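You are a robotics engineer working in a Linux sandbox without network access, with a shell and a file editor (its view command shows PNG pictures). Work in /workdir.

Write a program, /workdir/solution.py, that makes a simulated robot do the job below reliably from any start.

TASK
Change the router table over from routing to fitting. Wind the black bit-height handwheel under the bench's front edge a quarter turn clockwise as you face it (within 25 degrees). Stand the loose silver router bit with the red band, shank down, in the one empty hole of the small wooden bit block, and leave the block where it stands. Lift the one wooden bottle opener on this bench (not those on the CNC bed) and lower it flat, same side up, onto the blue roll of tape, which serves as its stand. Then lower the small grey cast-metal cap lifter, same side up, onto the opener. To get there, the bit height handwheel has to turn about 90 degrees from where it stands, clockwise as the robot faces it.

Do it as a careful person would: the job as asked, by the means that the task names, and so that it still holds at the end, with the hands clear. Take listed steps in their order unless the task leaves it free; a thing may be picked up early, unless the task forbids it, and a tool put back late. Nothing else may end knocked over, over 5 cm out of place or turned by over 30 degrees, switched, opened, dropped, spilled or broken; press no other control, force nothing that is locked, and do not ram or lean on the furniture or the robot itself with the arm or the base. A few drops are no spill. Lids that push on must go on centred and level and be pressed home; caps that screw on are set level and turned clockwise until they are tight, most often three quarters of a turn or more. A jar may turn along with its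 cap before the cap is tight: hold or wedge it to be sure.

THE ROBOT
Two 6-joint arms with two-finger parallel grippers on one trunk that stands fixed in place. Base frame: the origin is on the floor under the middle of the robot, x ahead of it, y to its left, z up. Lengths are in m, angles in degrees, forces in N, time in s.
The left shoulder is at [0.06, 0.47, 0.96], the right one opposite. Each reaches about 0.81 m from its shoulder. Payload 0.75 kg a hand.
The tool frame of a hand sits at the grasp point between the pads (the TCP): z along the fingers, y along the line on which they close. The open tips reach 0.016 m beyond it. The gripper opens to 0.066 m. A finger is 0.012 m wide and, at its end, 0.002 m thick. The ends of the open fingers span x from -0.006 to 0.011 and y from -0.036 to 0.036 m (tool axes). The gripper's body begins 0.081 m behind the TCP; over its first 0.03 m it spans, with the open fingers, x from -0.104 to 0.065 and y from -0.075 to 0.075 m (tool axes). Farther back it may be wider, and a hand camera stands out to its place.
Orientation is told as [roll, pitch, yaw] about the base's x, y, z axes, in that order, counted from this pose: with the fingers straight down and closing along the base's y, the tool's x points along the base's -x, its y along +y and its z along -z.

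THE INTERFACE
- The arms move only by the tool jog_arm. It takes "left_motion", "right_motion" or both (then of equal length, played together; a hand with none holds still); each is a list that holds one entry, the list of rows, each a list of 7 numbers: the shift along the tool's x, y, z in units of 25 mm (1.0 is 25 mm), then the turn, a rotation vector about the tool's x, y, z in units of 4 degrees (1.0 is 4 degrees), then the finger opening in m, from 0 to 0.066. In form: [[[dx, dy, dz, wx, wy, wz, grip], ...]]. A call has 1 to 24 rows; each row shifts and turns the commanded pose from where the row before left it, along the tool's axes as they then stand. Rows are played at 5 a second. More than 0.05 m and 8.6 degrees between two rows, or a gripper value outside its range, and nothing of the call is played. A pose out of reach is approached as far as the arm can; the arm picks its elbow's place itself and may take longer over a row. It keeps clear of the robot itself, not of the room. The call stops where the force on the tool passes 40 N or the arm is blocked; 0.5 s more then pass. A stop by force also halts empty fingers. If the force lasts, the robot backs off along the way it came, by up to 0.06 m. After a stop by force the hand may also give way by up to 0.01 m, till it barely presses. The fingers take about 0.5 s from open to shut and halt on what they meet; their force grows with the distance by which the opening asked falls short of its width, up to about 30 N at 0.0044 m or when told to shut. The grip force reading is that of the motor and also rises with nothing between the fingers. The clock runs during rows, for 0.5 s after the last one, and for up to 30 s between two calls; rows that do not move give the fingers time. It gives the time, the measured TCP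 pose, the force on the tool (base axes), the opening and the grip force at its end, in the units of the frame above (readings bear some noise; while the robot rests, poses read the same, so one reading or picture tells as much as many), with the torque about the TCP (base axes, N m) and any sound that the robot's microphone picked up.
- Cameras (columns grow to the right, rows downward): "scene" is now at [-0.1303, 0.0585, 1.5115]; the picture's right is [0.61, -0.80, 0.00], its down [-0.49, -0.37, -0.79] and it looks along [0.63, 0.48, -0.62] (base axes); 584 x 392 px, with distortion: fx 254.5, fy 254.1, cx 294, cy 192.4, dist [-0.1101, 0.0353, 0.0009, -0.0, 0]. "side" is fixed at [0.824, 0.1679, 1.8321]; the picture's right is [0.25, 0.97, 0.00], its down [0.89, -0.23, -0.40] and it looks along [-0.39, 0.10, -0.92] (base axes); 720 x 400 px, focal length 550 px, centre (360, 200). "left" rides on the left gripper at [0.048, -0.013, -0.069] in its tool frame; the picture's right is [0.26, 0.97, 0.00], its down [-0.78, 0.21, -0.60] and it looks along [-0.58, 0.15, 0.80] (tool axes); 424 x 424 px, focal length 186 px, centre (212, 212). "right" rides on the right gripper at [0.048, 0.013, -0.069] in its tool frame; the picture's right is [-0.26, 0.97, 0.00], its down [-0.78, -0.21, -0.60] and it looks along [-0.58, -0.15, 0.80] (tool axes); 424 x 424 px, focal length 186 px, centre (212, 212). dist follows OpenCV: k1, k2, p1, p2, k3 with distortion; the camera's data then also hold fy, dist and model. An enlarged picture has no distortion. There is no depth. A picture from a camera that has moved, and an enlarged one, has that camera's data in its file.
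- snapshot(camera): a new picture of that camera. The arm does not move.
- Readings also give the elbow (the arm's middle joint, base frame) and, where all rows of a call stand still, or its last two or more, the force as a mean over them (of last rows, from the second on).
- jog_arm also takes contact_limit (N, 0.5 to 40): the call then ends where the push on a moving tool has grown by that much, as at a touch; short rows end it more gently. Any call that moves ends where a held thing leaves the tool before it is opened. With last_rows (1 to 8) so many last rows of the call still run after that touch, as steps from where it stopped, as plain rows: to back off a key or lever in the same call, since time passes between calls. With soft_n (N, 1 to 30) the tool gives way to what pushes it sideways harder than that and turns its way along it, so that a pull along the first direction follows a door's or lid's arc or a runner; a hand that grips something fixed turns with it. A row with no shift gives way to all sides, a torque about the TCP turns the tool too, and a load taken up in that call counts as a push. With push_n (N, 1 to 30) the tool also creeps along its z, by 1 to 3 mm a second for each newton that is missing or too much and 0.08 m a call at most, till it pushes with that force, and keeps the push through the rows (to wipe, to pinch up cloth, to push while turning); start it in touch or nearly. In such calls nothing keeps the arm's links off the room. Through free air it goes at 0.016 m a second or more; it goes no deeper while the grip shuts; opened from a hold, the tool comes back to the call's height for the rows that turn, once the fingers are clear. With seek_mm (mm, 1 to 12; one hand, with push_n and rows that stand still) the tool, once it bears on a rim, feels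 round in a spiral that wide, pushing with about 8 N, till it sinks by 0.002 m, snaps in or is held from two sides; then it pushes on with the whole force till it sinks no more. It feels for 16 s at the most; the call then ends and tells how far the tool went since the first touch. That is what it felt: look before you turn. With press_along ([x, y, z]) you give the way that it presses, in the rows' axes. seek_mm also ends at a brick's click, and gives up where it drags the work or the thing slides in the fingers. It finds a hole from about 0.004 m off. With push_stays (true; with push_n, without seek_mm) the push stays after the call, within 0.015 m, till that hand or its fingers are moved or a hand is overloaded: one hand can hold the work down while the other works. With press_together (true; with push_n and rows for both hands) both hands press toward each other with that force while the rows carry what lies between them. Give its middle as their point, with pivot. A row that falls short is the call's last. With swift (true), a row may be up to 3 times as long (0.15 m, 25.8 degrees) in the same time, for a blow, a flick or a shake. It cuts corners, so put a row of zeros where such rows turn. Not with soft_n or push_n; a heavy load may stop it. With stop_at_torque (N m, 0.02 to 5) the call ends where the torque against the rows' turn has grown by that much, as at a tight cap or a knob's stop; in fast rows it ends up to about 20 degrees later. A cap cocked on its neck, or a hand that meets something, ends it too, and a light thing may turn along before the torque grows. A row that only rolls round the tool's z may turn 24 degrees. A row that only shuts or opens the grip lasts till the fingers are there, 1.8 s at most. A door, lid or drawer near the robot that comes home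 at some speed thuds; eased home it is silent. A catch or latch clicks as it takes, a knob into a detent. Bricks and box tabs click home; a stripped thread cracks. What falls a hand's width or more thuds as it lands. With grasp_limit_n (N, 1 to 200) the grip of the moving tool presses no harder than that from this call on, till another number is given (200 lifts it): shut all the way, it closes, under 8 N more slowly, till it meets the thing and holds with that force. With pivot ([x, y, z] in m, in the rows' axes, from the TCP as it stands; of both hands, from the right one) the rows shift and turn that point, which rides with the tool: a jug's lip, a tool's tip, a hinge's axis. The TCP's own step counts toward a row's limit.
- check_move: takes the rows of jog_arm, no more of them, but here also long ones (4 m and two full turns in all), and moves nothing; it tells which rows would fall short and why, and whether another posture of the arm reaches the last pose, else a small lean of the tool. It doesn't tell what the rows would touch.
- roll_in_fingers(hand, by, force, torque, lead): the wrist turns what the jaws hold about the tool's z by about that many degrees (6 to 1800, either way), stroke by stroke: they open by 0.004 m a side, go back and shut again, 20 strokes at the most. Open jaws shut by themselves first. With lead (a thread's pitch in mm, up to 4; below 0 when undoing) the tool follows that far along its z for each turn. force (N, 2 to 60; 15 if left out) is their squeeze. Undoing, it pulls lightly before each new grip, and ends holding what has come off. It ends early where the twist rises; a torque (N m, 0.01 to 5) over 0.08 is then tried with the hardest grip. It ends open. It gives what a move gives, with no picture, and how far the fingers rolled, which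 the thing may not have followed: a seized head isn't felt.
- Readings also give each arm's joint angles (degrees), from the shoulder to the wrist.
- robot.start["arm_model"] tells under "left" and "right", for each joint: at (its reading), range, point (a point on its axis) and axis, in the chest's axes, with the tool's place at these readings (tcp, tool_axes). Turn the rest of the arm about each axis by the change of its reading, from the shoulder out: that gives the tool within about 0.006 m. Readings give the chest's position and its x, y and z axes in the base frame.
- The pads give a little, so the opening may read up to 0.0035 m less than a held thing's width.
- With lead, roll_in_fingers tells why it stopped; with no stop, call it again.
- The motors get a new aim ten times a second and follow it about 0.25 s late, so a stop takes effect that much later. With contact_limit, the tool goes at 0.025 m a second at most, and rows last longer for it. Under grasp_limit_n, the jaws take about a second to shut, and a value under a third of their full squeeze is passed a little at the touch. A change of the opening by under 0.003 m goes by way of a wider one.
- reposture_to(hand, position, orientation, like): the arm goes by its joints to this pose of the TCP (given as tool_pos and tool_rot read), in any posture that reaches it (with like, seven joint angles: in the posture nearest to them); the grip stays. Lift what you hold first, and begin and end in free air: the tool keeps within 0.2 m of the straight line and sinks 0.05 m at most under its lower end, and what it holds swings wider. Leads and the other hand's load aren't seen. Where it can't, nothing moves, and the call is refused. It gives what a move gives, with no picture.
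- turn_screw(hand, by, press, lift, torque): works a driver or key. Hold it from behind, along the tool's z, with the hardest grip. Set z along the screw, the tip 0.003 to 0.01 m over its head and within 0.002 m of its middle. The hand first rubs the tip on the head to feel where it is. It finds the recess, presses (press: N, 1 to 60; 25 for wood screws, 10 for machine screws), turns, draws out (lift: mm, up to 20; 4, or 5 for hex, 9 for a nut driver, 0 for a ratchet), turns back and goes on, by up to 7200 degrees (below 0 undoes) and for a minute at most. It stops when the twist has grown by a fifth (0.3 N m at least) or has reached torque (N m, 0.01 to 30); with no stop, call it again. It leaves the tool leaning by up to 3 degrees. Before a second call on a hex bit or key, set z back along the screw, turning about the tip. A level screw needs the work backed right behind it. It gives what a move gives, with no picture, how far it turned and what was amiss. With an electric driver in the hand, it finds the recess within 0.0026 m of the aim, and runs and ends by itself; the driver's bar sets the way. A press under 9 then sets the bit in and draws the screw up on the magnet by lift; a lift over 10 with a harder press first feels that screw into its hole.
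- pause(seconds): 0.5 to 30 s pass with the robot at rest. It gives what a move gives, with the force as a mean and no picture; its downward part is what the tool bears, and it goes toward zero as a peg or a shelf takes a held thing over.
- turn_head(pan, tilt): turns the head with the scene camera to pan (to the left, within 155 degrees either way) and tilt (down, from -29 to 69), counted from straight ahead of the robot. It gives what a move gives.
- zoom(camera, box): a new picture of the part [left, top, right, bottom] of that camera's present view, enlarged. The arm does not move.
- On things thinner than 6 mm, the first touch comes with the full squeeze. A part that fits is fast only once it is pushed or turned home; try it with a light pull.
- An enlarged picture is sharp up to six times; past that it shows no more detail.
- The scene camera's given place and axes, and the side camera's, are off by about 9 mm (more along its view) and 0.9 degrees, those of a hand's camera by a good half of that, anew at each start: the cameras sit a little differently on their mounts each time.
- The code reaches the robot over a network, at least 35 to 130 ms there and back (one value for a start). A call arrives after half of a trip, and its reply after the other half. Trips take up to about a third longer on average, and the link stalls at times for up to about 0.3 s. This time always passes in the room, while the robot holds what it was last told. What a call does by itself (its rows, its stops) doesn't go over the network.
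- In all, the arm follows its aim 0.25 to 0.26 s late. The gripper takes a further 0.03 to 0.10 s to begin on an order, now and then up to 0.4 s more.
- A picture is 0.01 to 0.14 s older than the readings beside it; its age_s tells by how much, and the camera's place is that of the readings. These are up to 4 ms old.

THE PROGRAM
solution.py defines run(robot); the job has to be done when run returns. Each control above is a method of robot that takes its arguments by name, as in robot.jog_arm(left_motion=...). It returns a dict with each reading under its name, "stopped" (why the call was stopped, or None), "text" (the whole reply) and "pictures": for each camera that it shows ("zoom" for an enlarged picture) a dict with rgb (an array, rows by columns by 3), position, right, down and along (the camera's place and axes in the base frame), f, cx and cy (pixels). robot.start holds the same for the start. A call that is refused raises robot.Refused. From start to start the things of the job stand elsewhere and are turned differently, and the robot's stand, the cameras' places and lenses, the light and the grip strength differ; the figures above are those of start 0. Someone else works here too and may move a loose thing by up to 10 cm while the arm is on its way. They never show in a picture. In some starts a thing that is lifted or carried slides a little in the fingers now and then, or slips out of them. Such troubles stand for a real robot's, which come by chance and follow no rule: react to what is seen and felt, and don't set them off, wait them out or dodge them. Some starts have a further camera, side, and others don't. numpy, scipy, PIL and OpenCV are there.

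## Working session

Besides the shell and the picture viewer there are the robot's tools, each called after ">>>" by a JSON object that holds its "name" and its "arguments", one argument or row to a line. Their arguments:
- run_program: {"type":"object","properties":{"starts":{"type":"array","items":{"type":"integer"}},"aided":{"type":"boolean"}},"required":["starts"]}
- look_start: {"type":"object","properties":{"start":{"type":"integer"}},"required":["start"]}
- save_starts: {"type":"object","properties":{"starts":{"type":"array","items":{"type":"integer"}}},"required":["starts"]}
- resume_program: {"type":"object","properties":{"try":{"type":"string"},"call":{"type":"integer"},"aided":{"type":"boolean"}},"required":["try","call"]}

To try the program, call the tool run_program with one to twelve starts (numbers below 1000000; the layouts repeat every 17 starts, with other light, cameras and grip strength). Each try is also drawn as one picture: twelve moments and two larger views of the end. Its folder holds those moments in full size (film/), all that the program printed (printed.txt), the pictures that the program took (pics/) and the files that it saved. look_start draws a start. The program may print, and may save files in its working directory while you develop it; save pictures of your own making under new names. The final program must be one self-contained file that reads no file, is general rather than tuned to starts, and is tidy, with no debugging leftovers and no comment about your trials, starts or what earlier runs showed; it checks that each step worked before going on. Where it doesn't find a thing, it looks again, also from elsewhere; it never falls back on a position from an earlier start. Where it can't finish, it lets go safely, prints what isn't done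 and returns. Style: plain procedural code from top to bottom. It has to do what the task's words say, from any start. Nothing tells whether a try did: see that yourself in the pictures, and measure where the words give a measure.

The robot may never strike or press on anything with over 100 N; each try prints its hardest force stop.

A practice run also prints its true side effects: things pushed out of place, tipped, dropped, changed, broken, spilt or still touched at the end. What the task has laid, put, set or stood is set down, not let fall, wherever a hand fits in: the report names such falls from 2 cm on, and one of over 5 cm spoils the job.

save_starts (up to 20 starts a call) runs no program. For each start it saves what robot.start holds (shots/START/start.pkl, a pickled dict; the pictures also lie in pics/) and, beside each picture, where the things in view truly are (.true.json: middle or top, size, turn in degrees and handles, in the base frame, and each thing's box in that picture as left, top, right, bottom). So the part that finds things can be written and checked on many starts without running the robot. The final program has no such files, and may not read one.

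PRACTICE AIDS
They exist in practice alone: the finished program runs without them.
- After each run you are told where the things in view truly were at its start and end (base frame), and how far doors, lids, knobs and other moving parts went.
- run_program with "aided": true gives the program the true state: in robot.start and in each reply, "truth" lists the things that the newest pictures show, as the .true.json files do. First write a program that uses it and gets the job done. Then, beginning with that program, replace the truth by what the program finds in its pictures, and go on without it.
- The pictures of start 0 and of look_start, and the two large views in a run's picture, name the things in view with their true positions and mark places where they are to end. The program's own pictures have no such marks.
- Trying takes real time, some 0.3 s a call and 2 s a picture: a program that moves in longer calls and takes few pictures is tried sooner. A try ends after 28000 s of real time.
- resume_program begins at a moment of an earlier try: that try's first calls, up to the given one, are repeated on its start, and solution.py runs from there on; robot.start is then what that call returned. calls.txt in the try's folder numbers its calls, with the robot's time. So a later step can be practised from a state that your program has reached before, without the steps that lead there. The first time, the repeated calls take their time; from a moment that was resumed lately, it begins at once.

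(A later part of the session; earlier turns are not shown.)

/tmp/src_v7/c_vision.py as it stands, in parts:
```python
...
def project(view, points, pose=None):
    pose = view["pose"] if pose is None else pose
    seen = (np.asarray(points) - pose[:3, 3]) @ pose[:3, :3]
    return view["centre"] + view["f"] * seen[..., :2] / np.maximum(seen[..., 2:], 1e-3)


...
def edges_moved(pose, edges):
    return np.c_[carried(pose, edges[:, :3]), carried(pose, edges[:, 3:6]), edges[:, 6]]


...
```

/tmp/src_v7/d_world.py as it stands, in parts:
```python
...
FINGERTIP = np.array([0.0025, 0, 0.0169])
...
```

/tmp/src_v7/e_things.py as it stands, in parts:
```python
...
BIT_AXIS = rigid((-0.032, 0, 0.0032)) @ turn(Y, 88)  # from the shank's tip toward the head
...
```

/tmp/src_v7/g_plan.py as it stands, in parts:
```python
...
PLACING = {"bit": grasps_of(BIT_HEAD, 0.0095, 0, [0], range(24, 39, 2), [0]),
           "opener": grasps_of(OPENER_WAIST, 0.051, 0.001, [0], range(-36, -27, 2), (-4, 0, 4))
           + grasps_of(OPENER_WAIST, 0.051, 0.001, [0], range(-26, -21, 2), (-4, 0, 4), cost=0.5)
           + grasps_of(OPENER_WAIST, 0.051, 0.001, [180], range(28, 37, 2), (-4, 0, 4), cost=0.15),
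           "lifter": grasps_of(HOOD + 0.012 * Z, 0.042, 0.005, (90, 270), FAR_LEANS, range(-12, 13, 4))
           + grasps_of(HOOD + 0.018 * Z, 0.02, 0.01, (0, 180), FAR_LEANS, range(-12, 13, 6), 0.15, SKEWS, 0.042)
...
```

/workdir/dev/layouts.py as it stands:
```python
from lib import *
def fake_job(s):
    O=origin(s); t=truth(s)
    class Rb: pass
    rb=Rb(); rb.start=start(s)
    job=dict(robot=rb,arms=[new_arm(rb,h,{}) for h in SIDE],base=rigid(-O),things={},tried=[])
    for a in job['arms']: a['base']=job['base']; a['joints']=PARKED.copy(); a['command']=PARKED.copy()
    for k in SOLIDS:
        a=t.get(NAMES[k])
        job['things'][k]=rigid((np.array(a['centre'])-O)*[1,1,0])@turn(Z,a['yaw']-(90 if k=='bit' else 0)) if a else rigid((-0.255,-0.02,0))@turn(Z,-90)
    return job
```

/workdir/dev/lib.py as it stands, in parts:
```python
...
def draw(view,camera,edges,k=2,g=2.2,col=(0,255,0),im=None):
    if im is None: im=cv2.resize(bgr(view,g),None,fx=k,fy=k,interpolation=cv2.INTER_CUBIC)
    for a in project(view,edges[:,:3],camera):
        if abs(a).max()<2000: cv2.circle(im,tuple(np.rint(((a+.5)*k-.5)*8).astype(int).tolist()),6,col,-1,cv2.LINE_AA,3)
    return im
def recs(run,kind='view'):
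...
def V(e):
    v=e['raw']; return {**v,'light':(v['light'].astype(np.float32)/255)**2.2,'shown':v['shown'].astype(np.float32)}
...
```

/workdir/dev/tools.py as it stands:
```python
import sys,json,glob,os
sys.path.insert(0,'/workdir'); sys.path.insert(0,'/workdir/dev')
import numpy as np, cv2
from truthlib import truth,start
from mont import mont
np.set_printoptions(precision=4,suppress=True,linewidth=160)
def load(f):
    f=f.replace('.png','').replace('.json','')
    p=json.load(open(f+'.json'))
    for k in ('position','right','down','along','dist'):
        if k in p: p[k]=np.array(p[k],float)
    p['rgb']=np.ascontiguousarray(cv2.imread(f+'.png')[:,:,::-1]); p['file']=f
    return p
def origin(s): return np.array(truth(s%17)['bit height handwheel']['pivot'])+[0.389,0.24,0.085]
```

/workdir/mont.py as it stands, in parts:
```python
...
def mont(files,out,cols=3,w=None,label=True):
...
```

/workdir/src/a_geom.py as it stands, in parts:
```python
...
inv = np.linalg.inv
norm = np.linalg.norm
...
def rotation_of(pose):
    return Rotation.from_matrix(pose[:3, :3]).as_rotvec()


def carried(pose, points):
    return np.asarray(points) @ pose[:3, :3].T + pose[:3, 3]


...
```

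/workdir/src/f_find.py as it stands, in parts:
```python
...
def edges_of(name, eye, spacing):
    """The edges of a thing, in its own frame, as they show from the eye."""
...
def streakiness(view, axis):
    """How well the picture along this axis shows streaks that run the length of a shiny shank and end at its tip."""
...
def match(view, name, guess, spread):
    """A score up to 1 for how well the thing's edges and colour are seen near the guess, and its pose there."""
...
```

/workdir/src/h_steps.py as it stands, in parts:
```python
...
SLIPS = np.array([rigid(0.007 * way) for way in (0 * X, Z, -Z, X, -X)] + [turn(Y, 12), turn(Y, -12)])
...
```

```bash
cd /workdir; cat src/g_plan.py; cat dev/lib.py dev/debug.py dev/sh.py dev/el.py
```

```text
# ---------------------------------------------------------------- planning

MAP_CORNER, MAP_CELL, MAP_SHAPE = np.array([-0.9, -1.0]), 0.003, (400, 667)
# The joint angles that a plan may use at all, and those within which the arm is at ease.
LEAST, MOST = np.array([-130, -100, 27, -170, 3, -171]), np.array([130, 69, 170, 170, 124, 171])
EASY_LOW, EASY_HIGH = np.array([-110, -94, 51, -140, 30, -153]), np.array([110, 62, 140, 140, 104, 153])
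HAND_BODY = np.vstack([prism_points(rectangle(*outline), foot, top) for outline, foot, top in (
    ((-0.024, 0.024, -0.075, 0.075), -0.095, -0.064), ((0.044, 0.066, -0.027, 0.027), -0.095, -0.068),
    ((-0.104, -0.05, -0.023, 0.023), -0.125, -0.081), ((-0.03, 0.03, -0.03, 0.03), -0.23, -0.11))])
TAKING_GAP, LEAVING_GAP = 0.016, 0.008
NO_PLAN = dict(merit=-np.inf, way=None)


def merit_of(share):
    """1 for all of a wanted margin, falling ever faster with less of it; too little rules a choice out."""
    return np.where(share > 0.12, 1 + np.log(np.clip(share, 0.1, 1)), -np.inf)


@functools.lru_cache
def hand_points(opening):
    finger = np.vstack([finger_corners(min(opening, OPEN), depth) for depth in np.arange(0, 0.075, 0.008)])
    return np.vstack([finger, finger * [1, -1, 1], HAND_BODY])


def obstacles(job, without=()):
    """For each obstacle, its top and a map of the distance to its footprint."""
    solids = [level(*fixture) for fixture in FIXTURES] + [carried(job["base"], PLATFORM)]
    for name, pose in job["things"].items():
        if name not in without:
            solids += [carried(pose, level(outline, top)) for outline, _, top in SOLIDS[name]]
        if name == "block" and "bit" not in job["things"]:
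            solids.append(carried(pose, SEATED_BIT))
    maps = []
    for corners in solids:
        cells = np.rint((corners[:, :2] - MAP_CORNER) / MAP_CELL).astype(np.int32)
        free = cv2.fillPoly(np.ones(MAP_SHAPE, np.uint8), [cells[:, ::-1].copy()], 0)
        maps.append(cv2.distanceTransform(free, cv2.DIST_L2, 5) * MAP_CELL)
    return np.array([corners[:, 2].max() for corners in solids]), np.array(maps)


def gaps(ground, points):
    """How far each point is beside and above each obstacle."""
    tops, maps = ground
    cells = np.clip(np.rint((points[:, :2] - MAP_CORNER) / MAP_CELL), 0, np.subtract(MAP_SHAPE, 1)).astype(int)
    return maps[:, cells[:, 0], cells[:, 1]], points[:, 2] - tops[:, None]


def hand_room(ground, pose, opening):
    """The merit of the hand's clearance; more of it is wanted farther from the fingertips."""
    points = hand_points(opening)
    beside, above = gaps(ground, carried(pose, points))
    clearance = np.hypot(beside, np.maximum(above, 0)).min(0) - 0.001
    return float(merit_of((clearance / (0.004 + 0.13 * norm(points - FINGERTIP, axis=1))).min()))


def body_room(ground, name, poses, wanted):
    """For each pose of the thing, the merit of its distance from the other things."""
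    body = body_of(name)
    return merit_of(np.array([gaps(ground, carried(pose, body))[0][1:].min() for pose in poses]) / wanted)


def comfort(arm, poses):
    """The merit of the joints' distance from their ends, in and above the poses, and from where they got stuck."""
    joints, above = joints_for(arm, np.asarray(poses)), joints_for(arm, raised(np.asarray(poses), 0.1))
    both = np.array([joints, joints + wrapped(above - joints) * [0, 0, 0, 1, 1, 1]])
    share = np.minimum((both - LEAST) / (EASY_LOW - LEAST), (MOST - both) / (MOST - EASY_HIGH)).min((0, -1))
    return merit_of(share) - sum(abs(joints - stuck).max(-1) < 20 for stuck in arm["barred"])


def best_of(ease, costs, room_for, to_beat=-np.inf):
    """The merit and index of the best choice. Room is dear to work out, so only promising choices are asked."""
    best, costs = (to_beat, None), np.broadcast_to(costs, ease.shape)
    for flat in np.argsort(costs - ease, axis=None):
        index = np.unravel_index(flat, ease.shape)
        if ease[index] - costs[index] <= best[0]:
            break
        merit = min(ease[index], room_for(*index)) - costs[index]
        if merit > best[0]:
            best = (merit, index)
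    return best


def grasp_at(point, yaw, lean, roll, width, floor):
    """The tool's pose with the point between its pads, and its lowest fingertip at the height floor."""
    pose = rigid(point) @ turn(Z, yaw) @ turn(X, roll) @ turn(Y, lean) @ FINGERS_DOWN @ rigid(-FINGERTIP)
    tips = np.vstack([finger_corners(width, 0) * [1, side, 1] for side in (1, -1)])
    return pose @ rigid(Z * (floor - carried(pose, tips)[:, 2].min()) / pose[2, 2])


def grasps_of(point, width, floor, yaws, leans, rolls, cost=0, skews=(0,), length=0):
    """Ways to grip a thing at a point. Fingers that come askew turn a part of the given length square as they shut.

    Each has the tool's pose in the thing's frame and the width between the fingers, before and after that, and a cost."""
    return [dict(pose=grasp_at(point, yaw + skew, lean, roll, width, floor),
                 gape=width * np.cos(np.radians(skew)) + length * abs(np.sin(np.radians(skew))),
                 held=grasp_at(point, yaw, lean, roll, width, floor), width=width,
                 tag=(yaw, lean, roll, skew),  #D
                 cost=cost + abs(lean - np.median(leans)) / 300 + abs(roll) / 60 + (skew / 50) ** 2)
            for yaw, lean, roll, skew in itertools.product(yaws, leans, rolls, skews)]


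BIT_HEAD, BIT_SHANK = (0.023, 0, 0.005), (-0.02, 0, 0.0036)
OPENER_WAIST, OPENER_BALANCE, OPENER_PIVOT, OPENER_END = (-0.096, 0, 0.009), 0.022 * X, 0.07 * X, 0.12 * X
HOOD = 0.0095 * Y
LEANS, FAR_LEANS, SKEWS = range(-45, 46, 5), range(-55, 56, 5), (0, -15, 15, -30, 30, -43, 43)
# Grips for bringing each thing to where the job wants it.
# Only well leaning fingers that bear on both its neck and its flared end keep the opener from swinging down.
PLACING = {"bit": grasps_of(BIT_HEAD, 0.0095, 0, [0], range(24, 39, 2), [0]),
           "opener": grasps_of(OPENER_WAIST, 0.051, 0.001, [0], range(-36, -27, 2), (-4, 0, 4))
           + grasps_of(OPENER_WAIST, 0.051, 0.001, [0], range(-26, -21, 2), (-4, 0, 4), cost=0.5)
           + grasps_of(OPENER_WAIST, 0.051, 0.001, [180], range(28, 37, 2), (-4, 0, 4), cost=0.15),
           "lifter": grasps_of(HOOD + 0.012 * Z, 0.042, 0.005, (90, 270), FAR_LEANS, range(-12, 13, 4))
           + grasps_of(HOOD + 0.018 * Z, 0.02, 0.01, (0, 180), FAR_LEANS, range(-12, 13, 6), 0.15, SKEWS, 0.042)
           + grasps_of(HOOD + 0.021 * Z, 0.02, 0.0135, (0, 180), (-57, -60), range(-12, 13, 6), 0.4, SKEWS, 0.042)}


def spare_places(ground, name, here):
    """Poses on free parts of the top that the thing can be laid in, and their merits."""
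    places = np.vstack([rigid((x, y, 0)) @ turn(Z, range(0, 360, 15))
                        for x in np.arange(-0.365, -0.18, 0.026) for y in np.arange(-0.38, 0.6, 0.03)])
    costs = np.array([0.3 * distance(here, place) for place in places]) + abs(places[:, 0, 3] + 0.24)
    return places, body_room(ground, name, places, 0.04) - costs


def swivel_places(ground, name, here):
    """Poses that the opener can be turned to about its wide end, and their merits."""
    turns = np.arange(10, 160, 10)
    sweeps = [here @ rigid(OPENER_PIVOT) @ turn(Z, way * turns) @ rigid(-OPENER_PIVOT) for way in (1, -1)]
    merits = [np.minimum.accumulate(body_room(ground, name, sweep, 0.02)) - turns / 400 for sweep in sweeps]
    from_edge = (np.vstack(sweeps) @ [*OPENER_BALANCE, 1])[:, 0] - FRONT_EDGE
    return np.vstack(sweeps), np.minimum(np.hstack(merits), merit_of(from_edge / 0.03 - 0.6))


# The way to shift each thing on the bench first, if it cannot well be placed from where it lies: where to, and how held.
DETOURS = {"bit": ("carry", spare_places, grasps_of(BIT_HEAD, 0.0095, 0, (0, 180), LEANS, range(-20, 21, 5))
                   + grasps_of(BIT_SHANK, 0.0064, 0, (0, 180), LEANS, (-10, 0, 10), cost=0.6)),
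           "opener": ("swivel", swivel_places,
                      grasps_of(OPENER_WAIST, 0.051, 0.002, (0, 180), range(-35, 36, 5), (-8, 0, 8))),
           "lifter": ("carry", spare_places, PLACING["lifter"])}


def best_transfer(job, way, name, grasps, goals, goal_costs):
    """The best plan for taking the thing to one of the goals."""
    ground, plan = obstacles(job, [name]), NO_PLAN
    starts = np.array([job["things"][name] @ grasp["pose"] for grasp in grasps])
    for arm in job["arms"]:
        for grasp, start, ease in zip(grasps, starts, comfort(arm, starts)):
            costs = goal_costs + grasp["cost"] + 0.08 * (not arm["calibrated"])
            if ease - costs.min() <= plan["merit"]:
                continue
            taking, ends = min(ease, hand_room(ground, start, grasp["gape"] + TAKING_GAP)), goals @ grasp["held"]
            merit, index = best_of(np.minimum(comfort(arm, ends), taking), costs,
                                   lambda k: hand_room(ground, ends[k], grasp["width"] + LEAVING_GAP), plan["merit"])
            if index:
                plan = dict(merit=merit, way=way, name=name, arm=arm, grasp=grasp, goal=goals[index])
                plan["why"] = np.round([min(ease, comfort(arm, ends[index])), hand_room(ground, start, grasp["gape"] + TAKING_GAP), hand_room(ground, ends[index], grasp["width"] + LEAVING_GAP)], 2)  #D
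    return plan


def onward_merits(job, name, places, goals, goal_costs):
    """For each of the places, the merit of taking the thing from there to a goal."""
    ground, ways = obstacles(job, [name]), []
    for arm in job["arms"]:
        choices = []
        for grasp in PLACING[name]:
            ends = goals @ grasp["held"]
            merit, _ = best_of(comfort(arm, ends), goal_costs,
                               lambda k: hand_room(ground, ends[k], grasp["width"] + LEAVING_GAP))
            choices.append((1 - merit + grasp["cost"], arm, grasp))
        ways += sorted(choices, key=lambda choice: choice[0])[:5]
    costs, arms, grasps = zip(*ways)
    ease = np.array([comfort(arm, places @ grasp["pose"]) for arm, grasp in zip(arms, grasps)]).T
    return np.array([best_of(ease[k], costs, lambda i: hand_room(
        ground, place @ grasps[i]["pose"], grasps[i]["gape"] + TAKING_GAP))[0] for k, place in enumerate(places)])


def plan_transfer(job, later, name, goals, goal_costs):
    """A plan for bringing the thing to a goal on the bench as it will be later, or for shifting it now to ease that."""
    plan = best_transfer(later, "place", name, PLACING[name], goals, goal_costs + 0.25 * job["tried"].count(name))
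    if plan["merit"] > 0.1:
        return plan
    way, places_for, grasps = DETOURS[name]
    places, merits = places_for(obstacles(job, [name]), name, job["things"][name])
    free = np.isfinite(merits)
    merits[free] += onward_merits(later, name, places[free], goals, goal_costs)
    best = np.argsort(-merits)[:800]
    detour = best_transfer(job, way, name, grasps, places[best], 2 - merits[best])
    return detour if detour["merit"] > plan["merit"] + 0.15 else plan
import sys,glob,os,json,pickle,time
sys.path.insert(0,'/workdir'); sys.path.insert(0,'/workdir/dev')
from tools import load,origin,truth,start,mont
for _f in sorted(glob.glob('/workdir/src/*.py')): exec(compile(open(_f).read(),_f,'exec'))
np.set_printoptions(precision=4,suppress=True,linewidth=200)
def bgr(v,g=2.2): return np.ascontiguousarray((255*np.clip(v['light'] if isinstance(v,dict) else v,0,1)**(1/g)).astype(np.uint8)[:,:,::-1])
def draw(view,camera,edges,k=2,g=2.2,col=(0,255,0),im=None):
    if im is None: im=cv2.resize(bgr(view,g),None,fx=k,fy=k,interpolation=cv2.INTER_CUBIC)
    for a in project(view,edges[:,:3],camera):
        if abs(a).max()<2000: cv2.circle(im,tuple(np.rint(((a+.5)*k-.5)*8).astype(int).tolist()),6,col,-1,cv2.LINE_AA,3)
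    return im
def recs(run,kind='view'):
    out=[]
    for fn in sorted(glob.glob(f'/workdir/runs/{run}/rec.pkl')):
      with open(fn,'rb') as f:
        while True:
            try: a=pickle.load(f)
            except EOFError: break
            if a[0]!=kind: continue
            if kind=='view': out.append(dict(tag=a[1],raw=a[2],run=fn.split('/')[-2],**a[3]))
            else: out.append(a[1:])
    return out
def V(e):
    v=e['raw']; return {**v,'light':(v['light'].astype(np.float32)/255)**2.2,'shown':v['shown'].astype(np.float32)}
def log(*a): pass
def record(*a): pass
def keep(*a,**k): pass
NAMES={'wheel':'bit height handwheel','bit':'straight bit','block':'bit block','lifter':'cast cap lifter','opener':'rounded bottle opener','tape':'masking tape'}
def true_of(e,k):
    t=e['truth'][NAMES[k]]; O=origin(int(e['run'].split('start')[1])); return rigid((np.array(t['centre'])-O)*[1,1,0])@turn(Z,t.get('yaw',0))
def ortho(v,T,h,hx,hy,cell,grid=0.01,g=2.2):
    xs,ys=np.meshgrid(np.arange(-hx,hx,cell),np.arange(hy,-hy,-cell)); px=project(v,carried(T,np.dstack([xs,ys,0*xs+h]))); im=bgr(sample(v['light'],px),g); o=im.copy()
    for x in np.arange(-30,31)*grid:
        c=(0,0,255) if abs(x)<1e-9 else (0,200,0)
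        cv2.line(o,(int(round((x+hx)/cell)),0),(int(round((x+hx)/cell)),9999),c); cv2.line(o,(0,int(round((hy-x)/cell))),(9999,int(round((hy-x)/cell))),c)
    return cv2.addWeighted(im,.7,o,.3,0)


import pickle  #D
np.set_printoptions(precision=4, suppress=True, linewidth=220)  #D
DBG = dict(n=0, robot=None, time=0, calls=0)  #D
def log(*a):  #D
    with open("log.txt", "a") as f: print("%4d %6.1f" % (DBG["calls"], DBG["time"]), *[round(float(x), 4) if isinstance(x, (float, np.floating)) else x for x in a], file=f)  #D
def record(*a):  #D
    with open("rec.pkl", "ab") as f: pickle.dump(a, f)  #D
def keep(tag, view, **k):  #D
    record("view", tag, {**view, "robot": None, "light": np.rint(255 * view["light"] ** (1 / 2.2)).astype(np.uint8), "shown": view["shown"] > 0.5}, {**k, "call": DBG["calls"], "truth": dict(TRUTH)})  #D
TRUTH = {}  #D
class Spy:  #D
    def __init__(self, robot):  #D
        self.robot, self.start, self.Refused = robot, robot.start, robot.Refused  #D
        TRUTH.update({t["name"]: t for t in robot.start.get("truth") or []})  #D
    def __getattr__(self, name):  #D
        def call(**k):  #D
            DBG["calls"] += 1  #D
            r = getattr(self.robot, name)(**k); DBG["time"] = r.get("time_s", DBG["time"])  #D
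            TRUTH.update({t["name"]: t for t in r.get("truth") or []})  #D
            for key in r:  #D
                if "sound" in key or "hear" in key: log("SOUND", key, r[key])  #D
            extra = [l for l in r.get("text", "").splitlines() if not l.startswith(("left", "right", "time_s", "chest", "head", "stops so"))]  #D
            if extra and name not in ("snapshot", "zoom"): log("TEXT", name, extra)  #D
            return r  #D
        return call  #D
from lib import *
import fnmatch
# sh.py runs cols width tagpattern...
R=recs(sys.argv[1]); ims=[]
for e in R:
    if any(fnmatch.fnmatch(e['tag'],p) for p in sys.argv[4:]):
        im=bgr(V(e)); cv2.putText(im,e['run'][9:]+' %d '%e['call']+e['tag'],(5,15),0,0.5,(0,0,255),1); ims.append(im)
print(len(ims)); mont(ims[:48],'v/a.png',int(sys.argv[2]),int(sys.argv[3]))
from layouts import *
def one(s):
    job=fake_job(s); out=[]
    for st,f in (('bit',plan_bit),('opener',plan_opener),('lifter',plan_lifter)):
      for i in range(6):
        p=f(job)
        if p is NO_PLAN: out.append('FAIL '+st); break
        arm,g,n=p['arm'],p['grasp'],p['name']; arm['calibrated']=True
        a=joints_for(arm,job['things'][n]@g['pose']); b=joints_for(arm,p['goal']@g['held']); lo=''
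        if p['way']!='swivel':
            A=dict(arm,joints=joints_for(arm,raised(job['things'][n]@g['pose'],.02)),holds=n,load=inv(g['held'])@rigid((-.1,0,0))@turn(Y,3*(n=='opener'))@rigid((.1,0,0)),width=g['width'])
            lo='/%d'%joints_for(arm,carrying_path(job,A,p['goal'],.02))[:,2].min()
        out.append('%s%s %.2f %s%s %d>%d e%d-%d%s'%(n[:2],dict(place='!').get(p['way'],'~'),p['merit'],arm['hand'][0],str(g['tag']).replace(' ',''),bearing(job['things'][n][:2,0]),bearing(p['goal'][:2,2 if st=='bit' and (p['way']=='place') else 0]),a[2],b[2],lo))
        job['things'][n]=p['goal']
        if p['way']=='place': break
      if st=='bit': del job['things']['bit']
    return 'L%d %s'%(s,' | '.join(out))
if __name__=='__main__':
    import multiprocessing as mp
    cv2.setNumThreads(0)
    for r in mp.Pool(2).imap(one,range(17)): print(r,flush=True)
```

```bash
cd /workdir; cat > dev/lb.py <<'E'
from lib import *
import fnmatch
R=recs(sys.argv[1]); ims=[]
for e in R:
    if e['tag']=='load bit':
        v=V(e); eye=carried(inv(e['pose']),v['pose'][:3,3])
        im=draw(v,v['pose'],edges_moved(e['pose'],edges_of('bit',eye,0.001)),k=1)
        cv2.putText(im,e['run'][9:]+' %d %.2f'%(e['call'],e['score']),(5,15),0,0.5,(0,0,255),1); ims.append(im)
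print(len(ims)); mont(ims[:int(sys.argv[4]) if len(sys.argv)>4 else 48],'v/a.png',int(sys.argv[2]),int(sys.argv[3]))
E
OMP_NUM_THREADS=1 python3 dev/lb.py 037_start3401 3 560
```

```text
7
```

View /workdir/v/a.png

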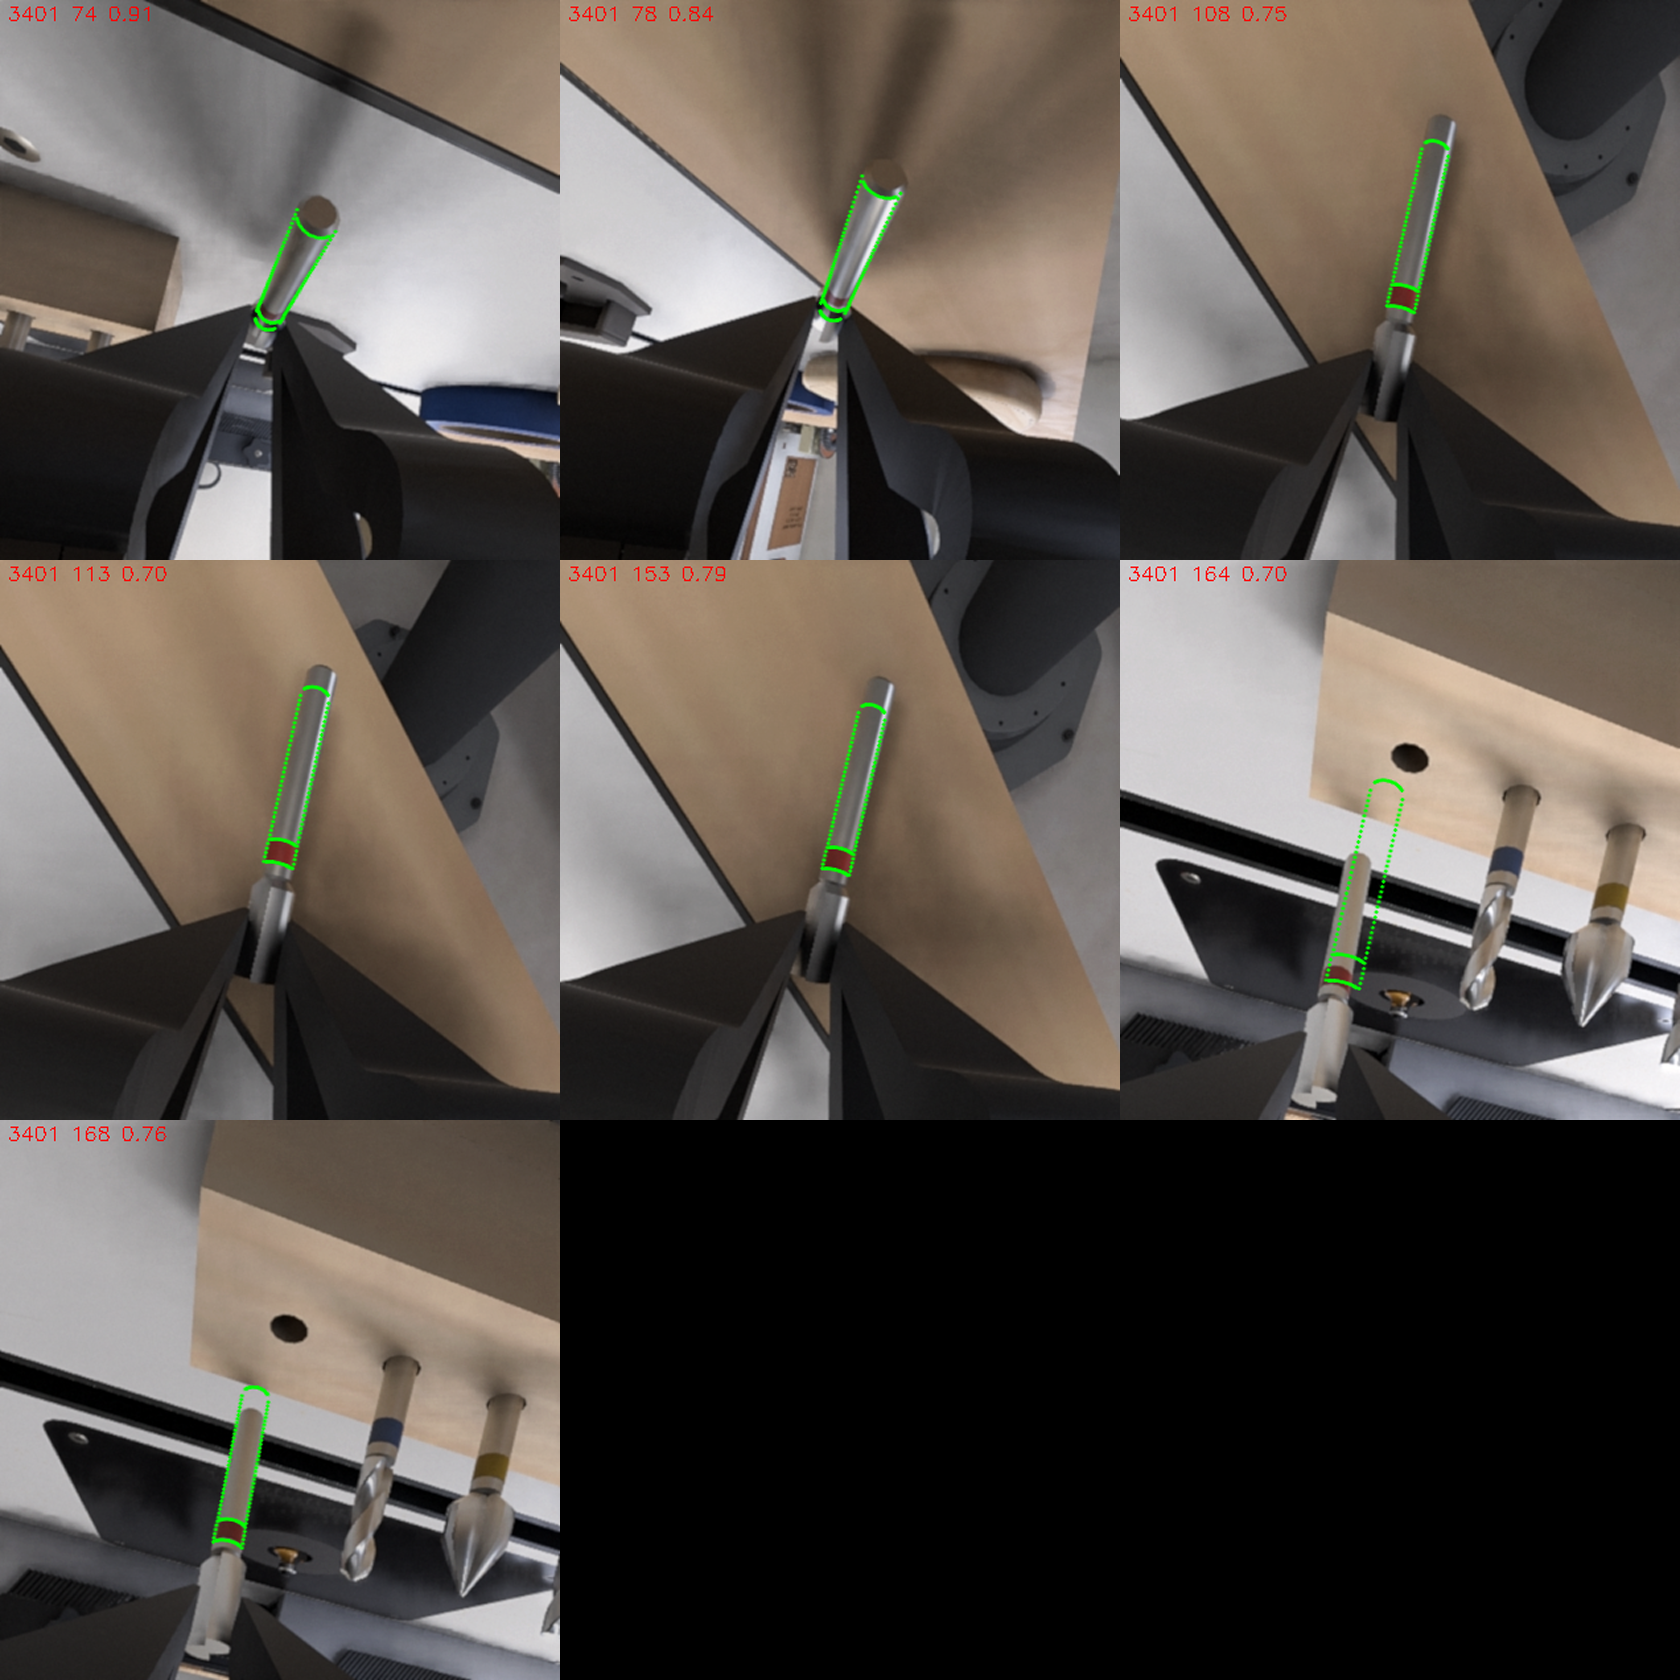

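```bash
cd /workdir; cat > dev/lb2.py <<'E'
from lib import *
R=[e for e in recs(sys.argv[1]) if e['tag']=='load bit']; ims=[]
g=PLACING['bit'][0]; nominal=inv(g['held'])
for e in R:
    if e['call'] in map(int,sys.argv[2:]):
        v=V(e); tool=e['tool']; load=nominal
        axes, lever = tool[:3, :3], tool[:3, :3] @ (load[:3, 3] - FINGERTIP)
        ways = np.block([[axes, np.cross(axes.T, lever).T], [np.zeros((3, 3)), axes]])
        spread=ways * [0.003, 0.001, 0.003, 0.03, 0.07, 0.03]
        for i,guess in enumerate([tool@load]+list(tool @ SLIPS @ load)):
            s,p=match(v,'bit',guess,spread) if i else (0,guess)
            eye=carried(inv(p),v['pose'][:3,3])
            im=draw(v,v['pose'],edges_moved(p,edges_of('bit',eye,0.001)),k=2)
            c=project(v,p[:3,3])*2; h,w=im.shape[:2]
            im=np.ascontiguousarray(im[:, int(w/2-150):int(w/2+150)]) if e['call']<160 else np.ascontiguousarray(im[:, int(w*.42-150):int(w*.42+150)])
            d=inv(tool)@p@inv(load)
            cv2.putText(im,'%d %.2f %s'%(e['call'],s,np.round(np.degrees(rotation_of(d)))),(5,15),0,0.5,(0,0,255),1); ims.append(im)
print(len(ims),ims[0].shape); mont(ims,'v/a.png',8,240)
E
OMP_NUM_THREADS=1 python3 dev/lb2.py 037_start3401 108 164
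```

```text
16 (848, 300, 3)
```

View /workdir/v/a.png

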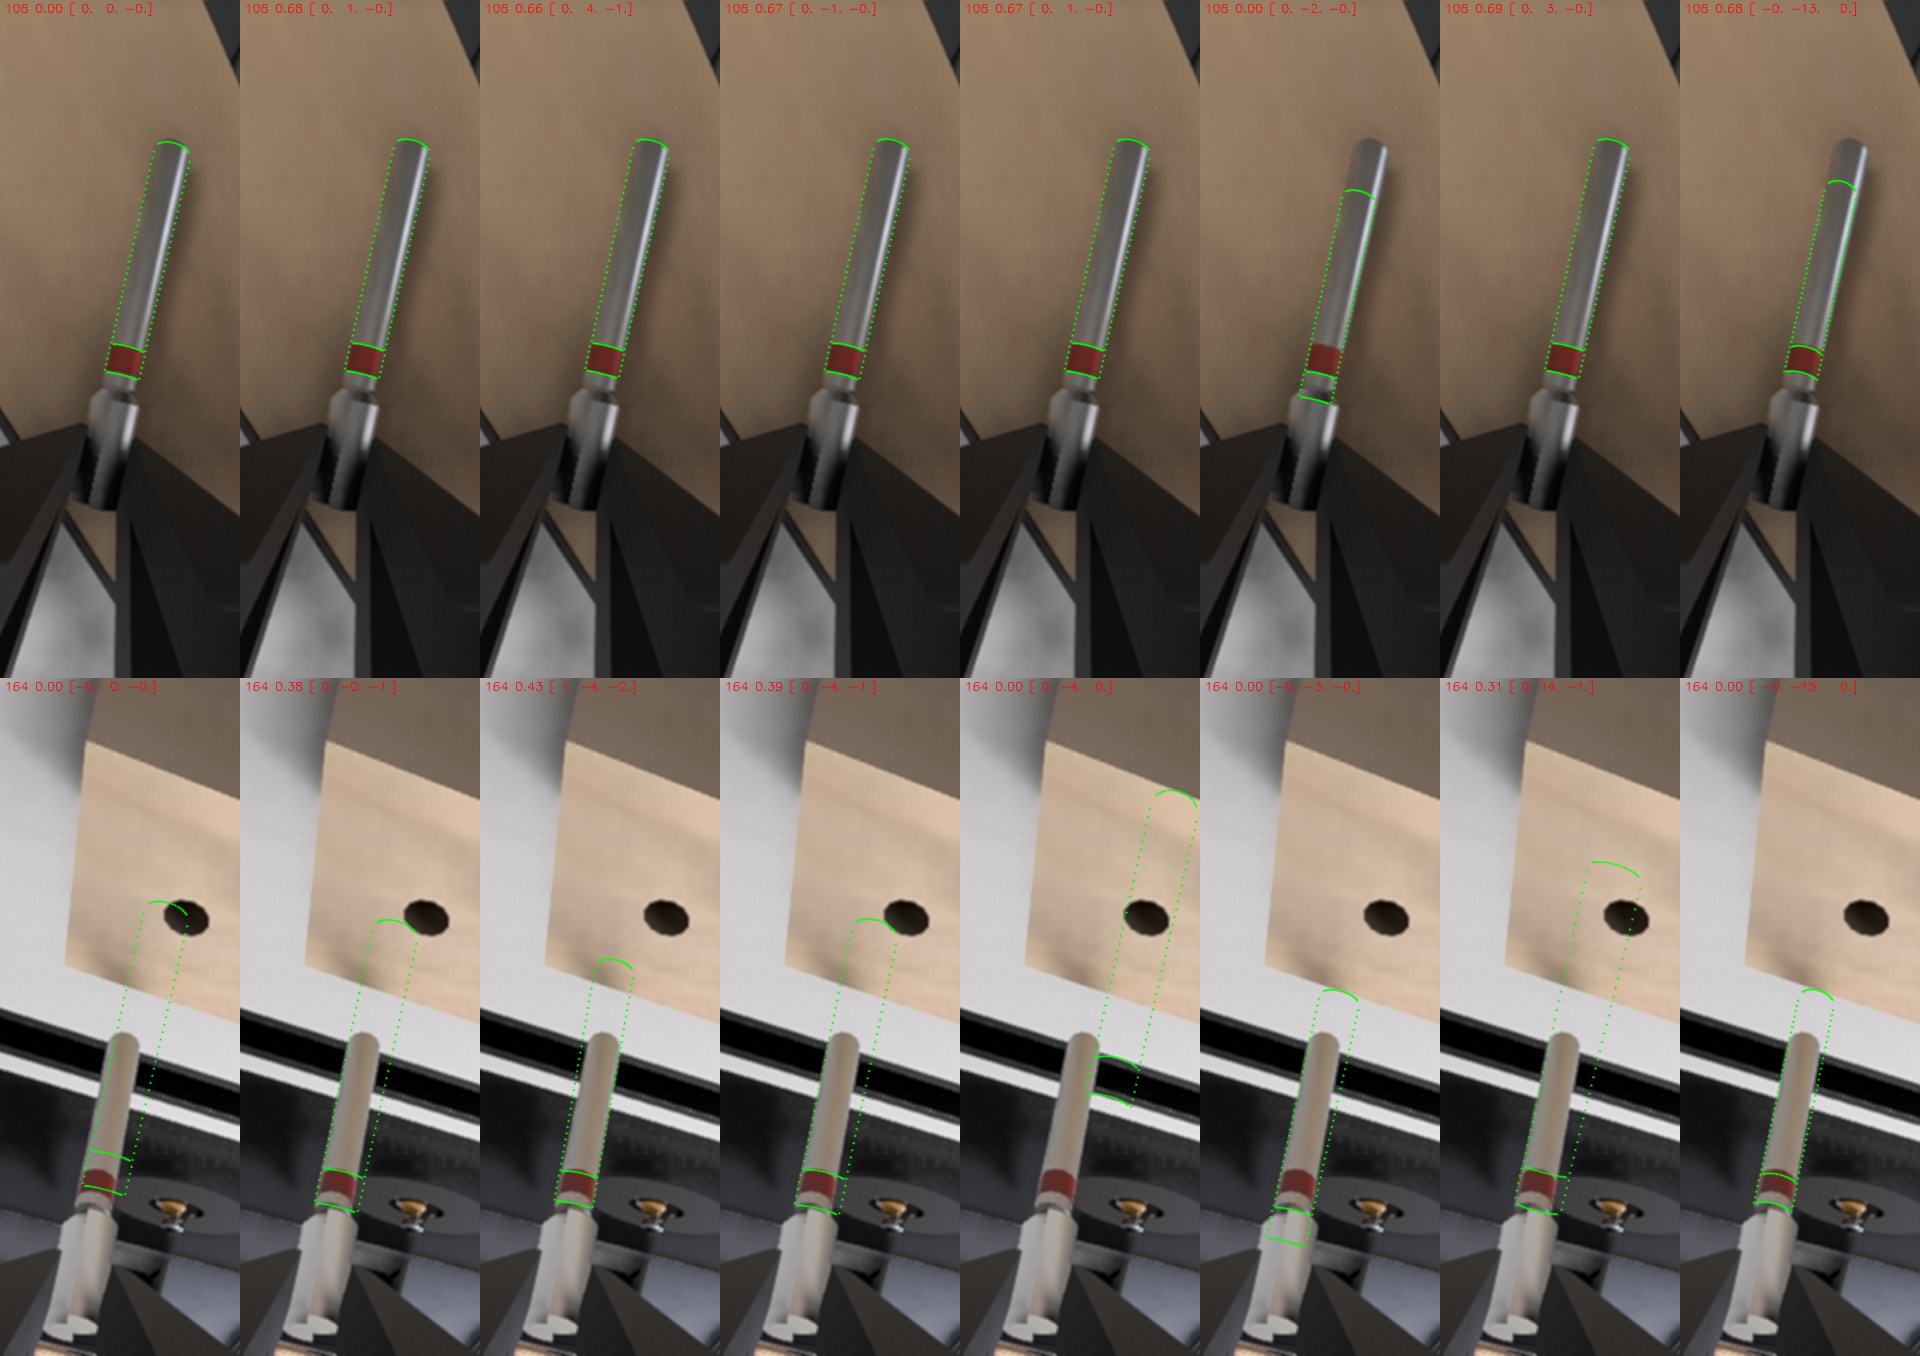

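```bash
cd /workdir; cp -r src /tmp/src_v8; ls runs | cut -c1-3 | uniq -c | tr '\n' ' '; du -sh runs; cat > dev/hb0.py <<'E'
from lib import *
out=[]
for d in sorted(glob.glob('runs/0[23]*')):
    try: out+=[e for e in recs(d[5:]) if e['tag']=='load bit' and 'tool' in e]
    except Exception as x: print(d,x)
pickle.dump(out,open('/tmp/hb.pkl','wb')); print(len(out))
s=np.array([e['score'] for e in out]); print(np.histogram(s,[0,.701,.75,.8,.85,.9,.95,1.01]))
E
OMP_NUM_THREADS=1 python3 dev/hb0.py; OMP_NUM_THREADS=1 python3 dev/el.py
```

```text
      1 002       1 003       4 004       1 005       3 006       1 007       1 008       3 009       1 010       1 011       1 012       1 013       2 014       8 015       4 016       3 017       2 018       3 019       8 020       6 021      10 022      10 023      12 024       1 026       3 027       2 028      12 029       1 030       2 031       6 032       5 033       6 034       6 035       2 036      12 037 16G	runs
802
(array([119,   9,  19,  22,  24, 126, 483]), array([0.   , 0.701, 0.75 , 0.8  , 0.85 , 0.9  , 0.95 , 1.01 ]))
L0 bi~ 0.11 l(180,35,-5,0) 0>59 e98-85/85 | bi! 0.92 l(0,24,0,0) 59>-135 e75-49/46 | op! 0.05 l(0,-24,4,0) -90>-50 e45-59/41 | li! 0.65 l(0,30,0,0) 103>143 e81-52/50
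L1 bi~ 0.29 l(0,-45,0,0) 0>-90 e77-52/52 | bi! 0.76 r(0,26,0,0) -90>-119 e48-48/46 | op! 0.64 l(0,-32,0,0) -90>-29 e74-92/71 | li! 0.73 l(0,-35,0,0) -29>-29 e54-62/51
L2 bi~ 0.60 r(0,-45,0,0) 0>-75 e50-54/46 | bi! 0.99 r(0,30,0,0) -75>-89 e52-65/51 | op! 0.47 l(0,-28,0,0) 85>-5 e54-86/50 | li! 0.75 l(180,-30,0,0) 169>169 e71-55/53
L3 bi~ 0.67 r(180,35,0,0) 0>-45 e67-94/62 | bi! 0.99 r(0,30,0,0) -45>-89 e66-96/65 | op! 0.71 l(0,-32,0,0) -90>-90 e121-77/76 | li! 0.78 l(0,-20,0,0) -110>-110 e50-56/46
L4 bi~ 0.53 l(180,35,0,0) 0>-75 e71-72/67 | bi! 0.91 r(0,30,0,0) -75>-105 e54-65/53 | op! 0.39 l(0,-32,0,0) -90>10 e94-89/90 | li! 0.75 l(180,-30,0,0) 175>175 e53-61/47
L5 bi~ 0.67 r(180,35,0,0) 0>-45 e67-94/62 | bi! 0.99 r(0,30,0,0) -45>-89 e66-96/65 | op! 0.71 l(0,-32,0,0) -90>-90 e125-77/77 | li! 0.83 l(180,-5,0,0) 176>176 e71-53/51
L6 bi~ 0.62 l(180,35,0,0) 0>-30 e92-52/48 | bi! 0.90 r(0,28,0,0) -30>-89 e51-83/50 | op! 0.57 l(0,-32,0,0) -90>0 e118-123/114 | li! 0.83 l(0,-5,0,0) 29>29 e51-75/46
L7 bi~ 0.62 l(180,35,0,0) 0>-30 e92-52/48 | bi! 0.90 r(0,28,0,0) -30>-89 e51-83/50 | op! 0.63 l(0,-28,0,0) -90>-29 e119-121/117 | li! 0.83 l(0,-5,0,0) -57>-57 e54-69/49
L8 bi~ 0.53 l(180,35,0,0) 0>-75 e71-53/52 | bi! 0.91 r(0,30,0,0) -75>-105 e70-65/59 | op~ 0.24 l(180,0,0,0) -178>-108 e50-85 | op! 0.66 l(0,-30,0,0) -108>-58 e62-85/59 | li! 0.67 l(0,-25,0,0) -98>-58 e58-53/50
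L9 bi~ 0.17 r(0,-30,-10,0) 0>75 e85-78/77 | bi! 0.98 r(0,34,0,0) 75>-135 e51-53/46 | op! 0.73 r(0,-28,0,0) 2>22 e70-107/70 | li! 0.28 r(270,-25,0,0) 103>103 e41-79/39
L10 bi~ 0.59 r(0,-45,0,0) 0>-75 e49-54/46 | bi! 0.99 r(0,30,0,0) -75>-89 e52-65/51 | op! 0.26 l(0,-28,-4,0) 93>43 e49-64/44 | li! 0.66 l(180,-50,0,0) -174>-164 e51-79/50
L11 bi~ 0.44 l(180,35,0,0) 0>59 e81-72/72 | bi! 0.89 l(0,30,0,0) 59>-160 e49-50/46 | op! 0.67 l(0,-32,0,0) 89>39 e74-70/72 | li! 0.72 l(180,-40,0,0) -160>-160 e82-53/51
L12 bi~ 0.59 r(0,-45,0,0) 0>-75 e49-54/46 | bi! 0.99 r(0,30,0,0) -75>-89 e52-65/51 | op! 0.52 l(0,-32,0,0) -90>-20 e96-96/94 | li! 0.66 l(0,-50,0,0) -3>7 e54-75/52
L13 bi~ 0.67 r(180,35,0,0) 0>59 e115-110/104 | bi! 0.99 r(0,30,0,0) 59>-89 e75-104/74 | op~ 0.08 l(0,0,0,0) 179>-151 e62-83 | op! 0.39 l(0,-28,0,0) -151>-1 e60-55/56 | li! 0.63 r(180,-40,0,-15) -171>-171 e90-52/50
L14 bi~ 0.53 l(180,35,0,0) 0>-75 e69-60/60 | bi! 0.91 r(0,30,0,0) -75>-89 e88-76/71 | op! 0.57 l(0,-30,0,0) -89>-9 e111-109/107 | li! 0.48 l(180,-25,12,15) 69>69 e52-63/47
L15 bi~ 0.53 l(180,35,0,0) 0>-75 e71-53/52 | bi! 0.91 r(0,30,0,0) -75>-105 e70-65/59 | op! 0.73 l(0,-32,0,0) -90>-70 e94-66/66 | li! 0.70 l(0,25,0,0) 94>114 e69-50/48
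L16 bi~ 0.68 r(180,35,0,0) 0>-30 e57-96/50 | bi! 0.99 r(0,30,0,0) -30>-89 e64-102/63 | op! 0.64 l(0,-32,0,0) -90>-59 e132-122/122 | li! 0.85 l(0,0,0,0) 179>179 e83-77/75
```

```bash
cd /workdir; cat > dev/hb1.py <<'E'
from lib import *
R=pickle.load(open('/tmp/hb.pkl','rb')); rows=[]
for e in R:
    v=V(e); p=e['pose']; eye=carried(inv(p@BIT_AXIS),v['pose'][:3,3]); 
    obl=np.degrees(np.arctan2(eye[2]-0.0365,norm(eye[:2])))
    rows.append((e['score'],streakiness(v,p@BIT_AXIS),obl,abs((p@BIT_AXIS)[2,2])>.7))
rows=np.array(rows,float)
for up in (0,1):
  for lo,hi in ((-90,-40),(-40,-10),(-10,20),(20,40),(40,90)):
    r=rows[(rows[:,3]==up)&(rows[:,2]>lo)&(rows[:,2]<=hi)]
    if len(r): 
        g=r[r[:,0]>.9]
        print(up,lo,hi,len(r),'unseen',(r[:,0]<=.7001).sum(),'mid',((r[:,0]>.7001)&(r[:,0]<=.9)).sum(),'streak of good',np.percentile(g[:,1],[0,5,25,50,75,100]) if len(g) else '')
E
OMP_NUM_THREADS=1 python3 dev/hb1.py
```

```text
0 -90 -40 111 unseen 79 mid 27 streak of good [0.4935 0.4938 0.4949 0.5162 0.6437 0.8492]
0 -40 -10 17 unseen 0 mid 2 streak of good [0.5437 0.6096 0.6891 0.7952 0.8681 0.955 ]
0 -10 20 139 unseen 17 mid 15 streak of good [0.     0.8051 0.9041 0.9316 0.9535 0.9907]
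0 20 40 2 unseen 0 mid 1 streak of good [0.8881 0.8881 0.8881 0.8881 0.8881 0.8881]
1 -10 20 504 unseen 23 mid 25 streak of good [-0.3531  0.131   0.3941  0.5965  0.7365  0.9279]
1 20 40 29 unseen 0 mid 4 streak of good [0.4701 0.5337 0.6202 0.7332 0.7651 0.7863]
```

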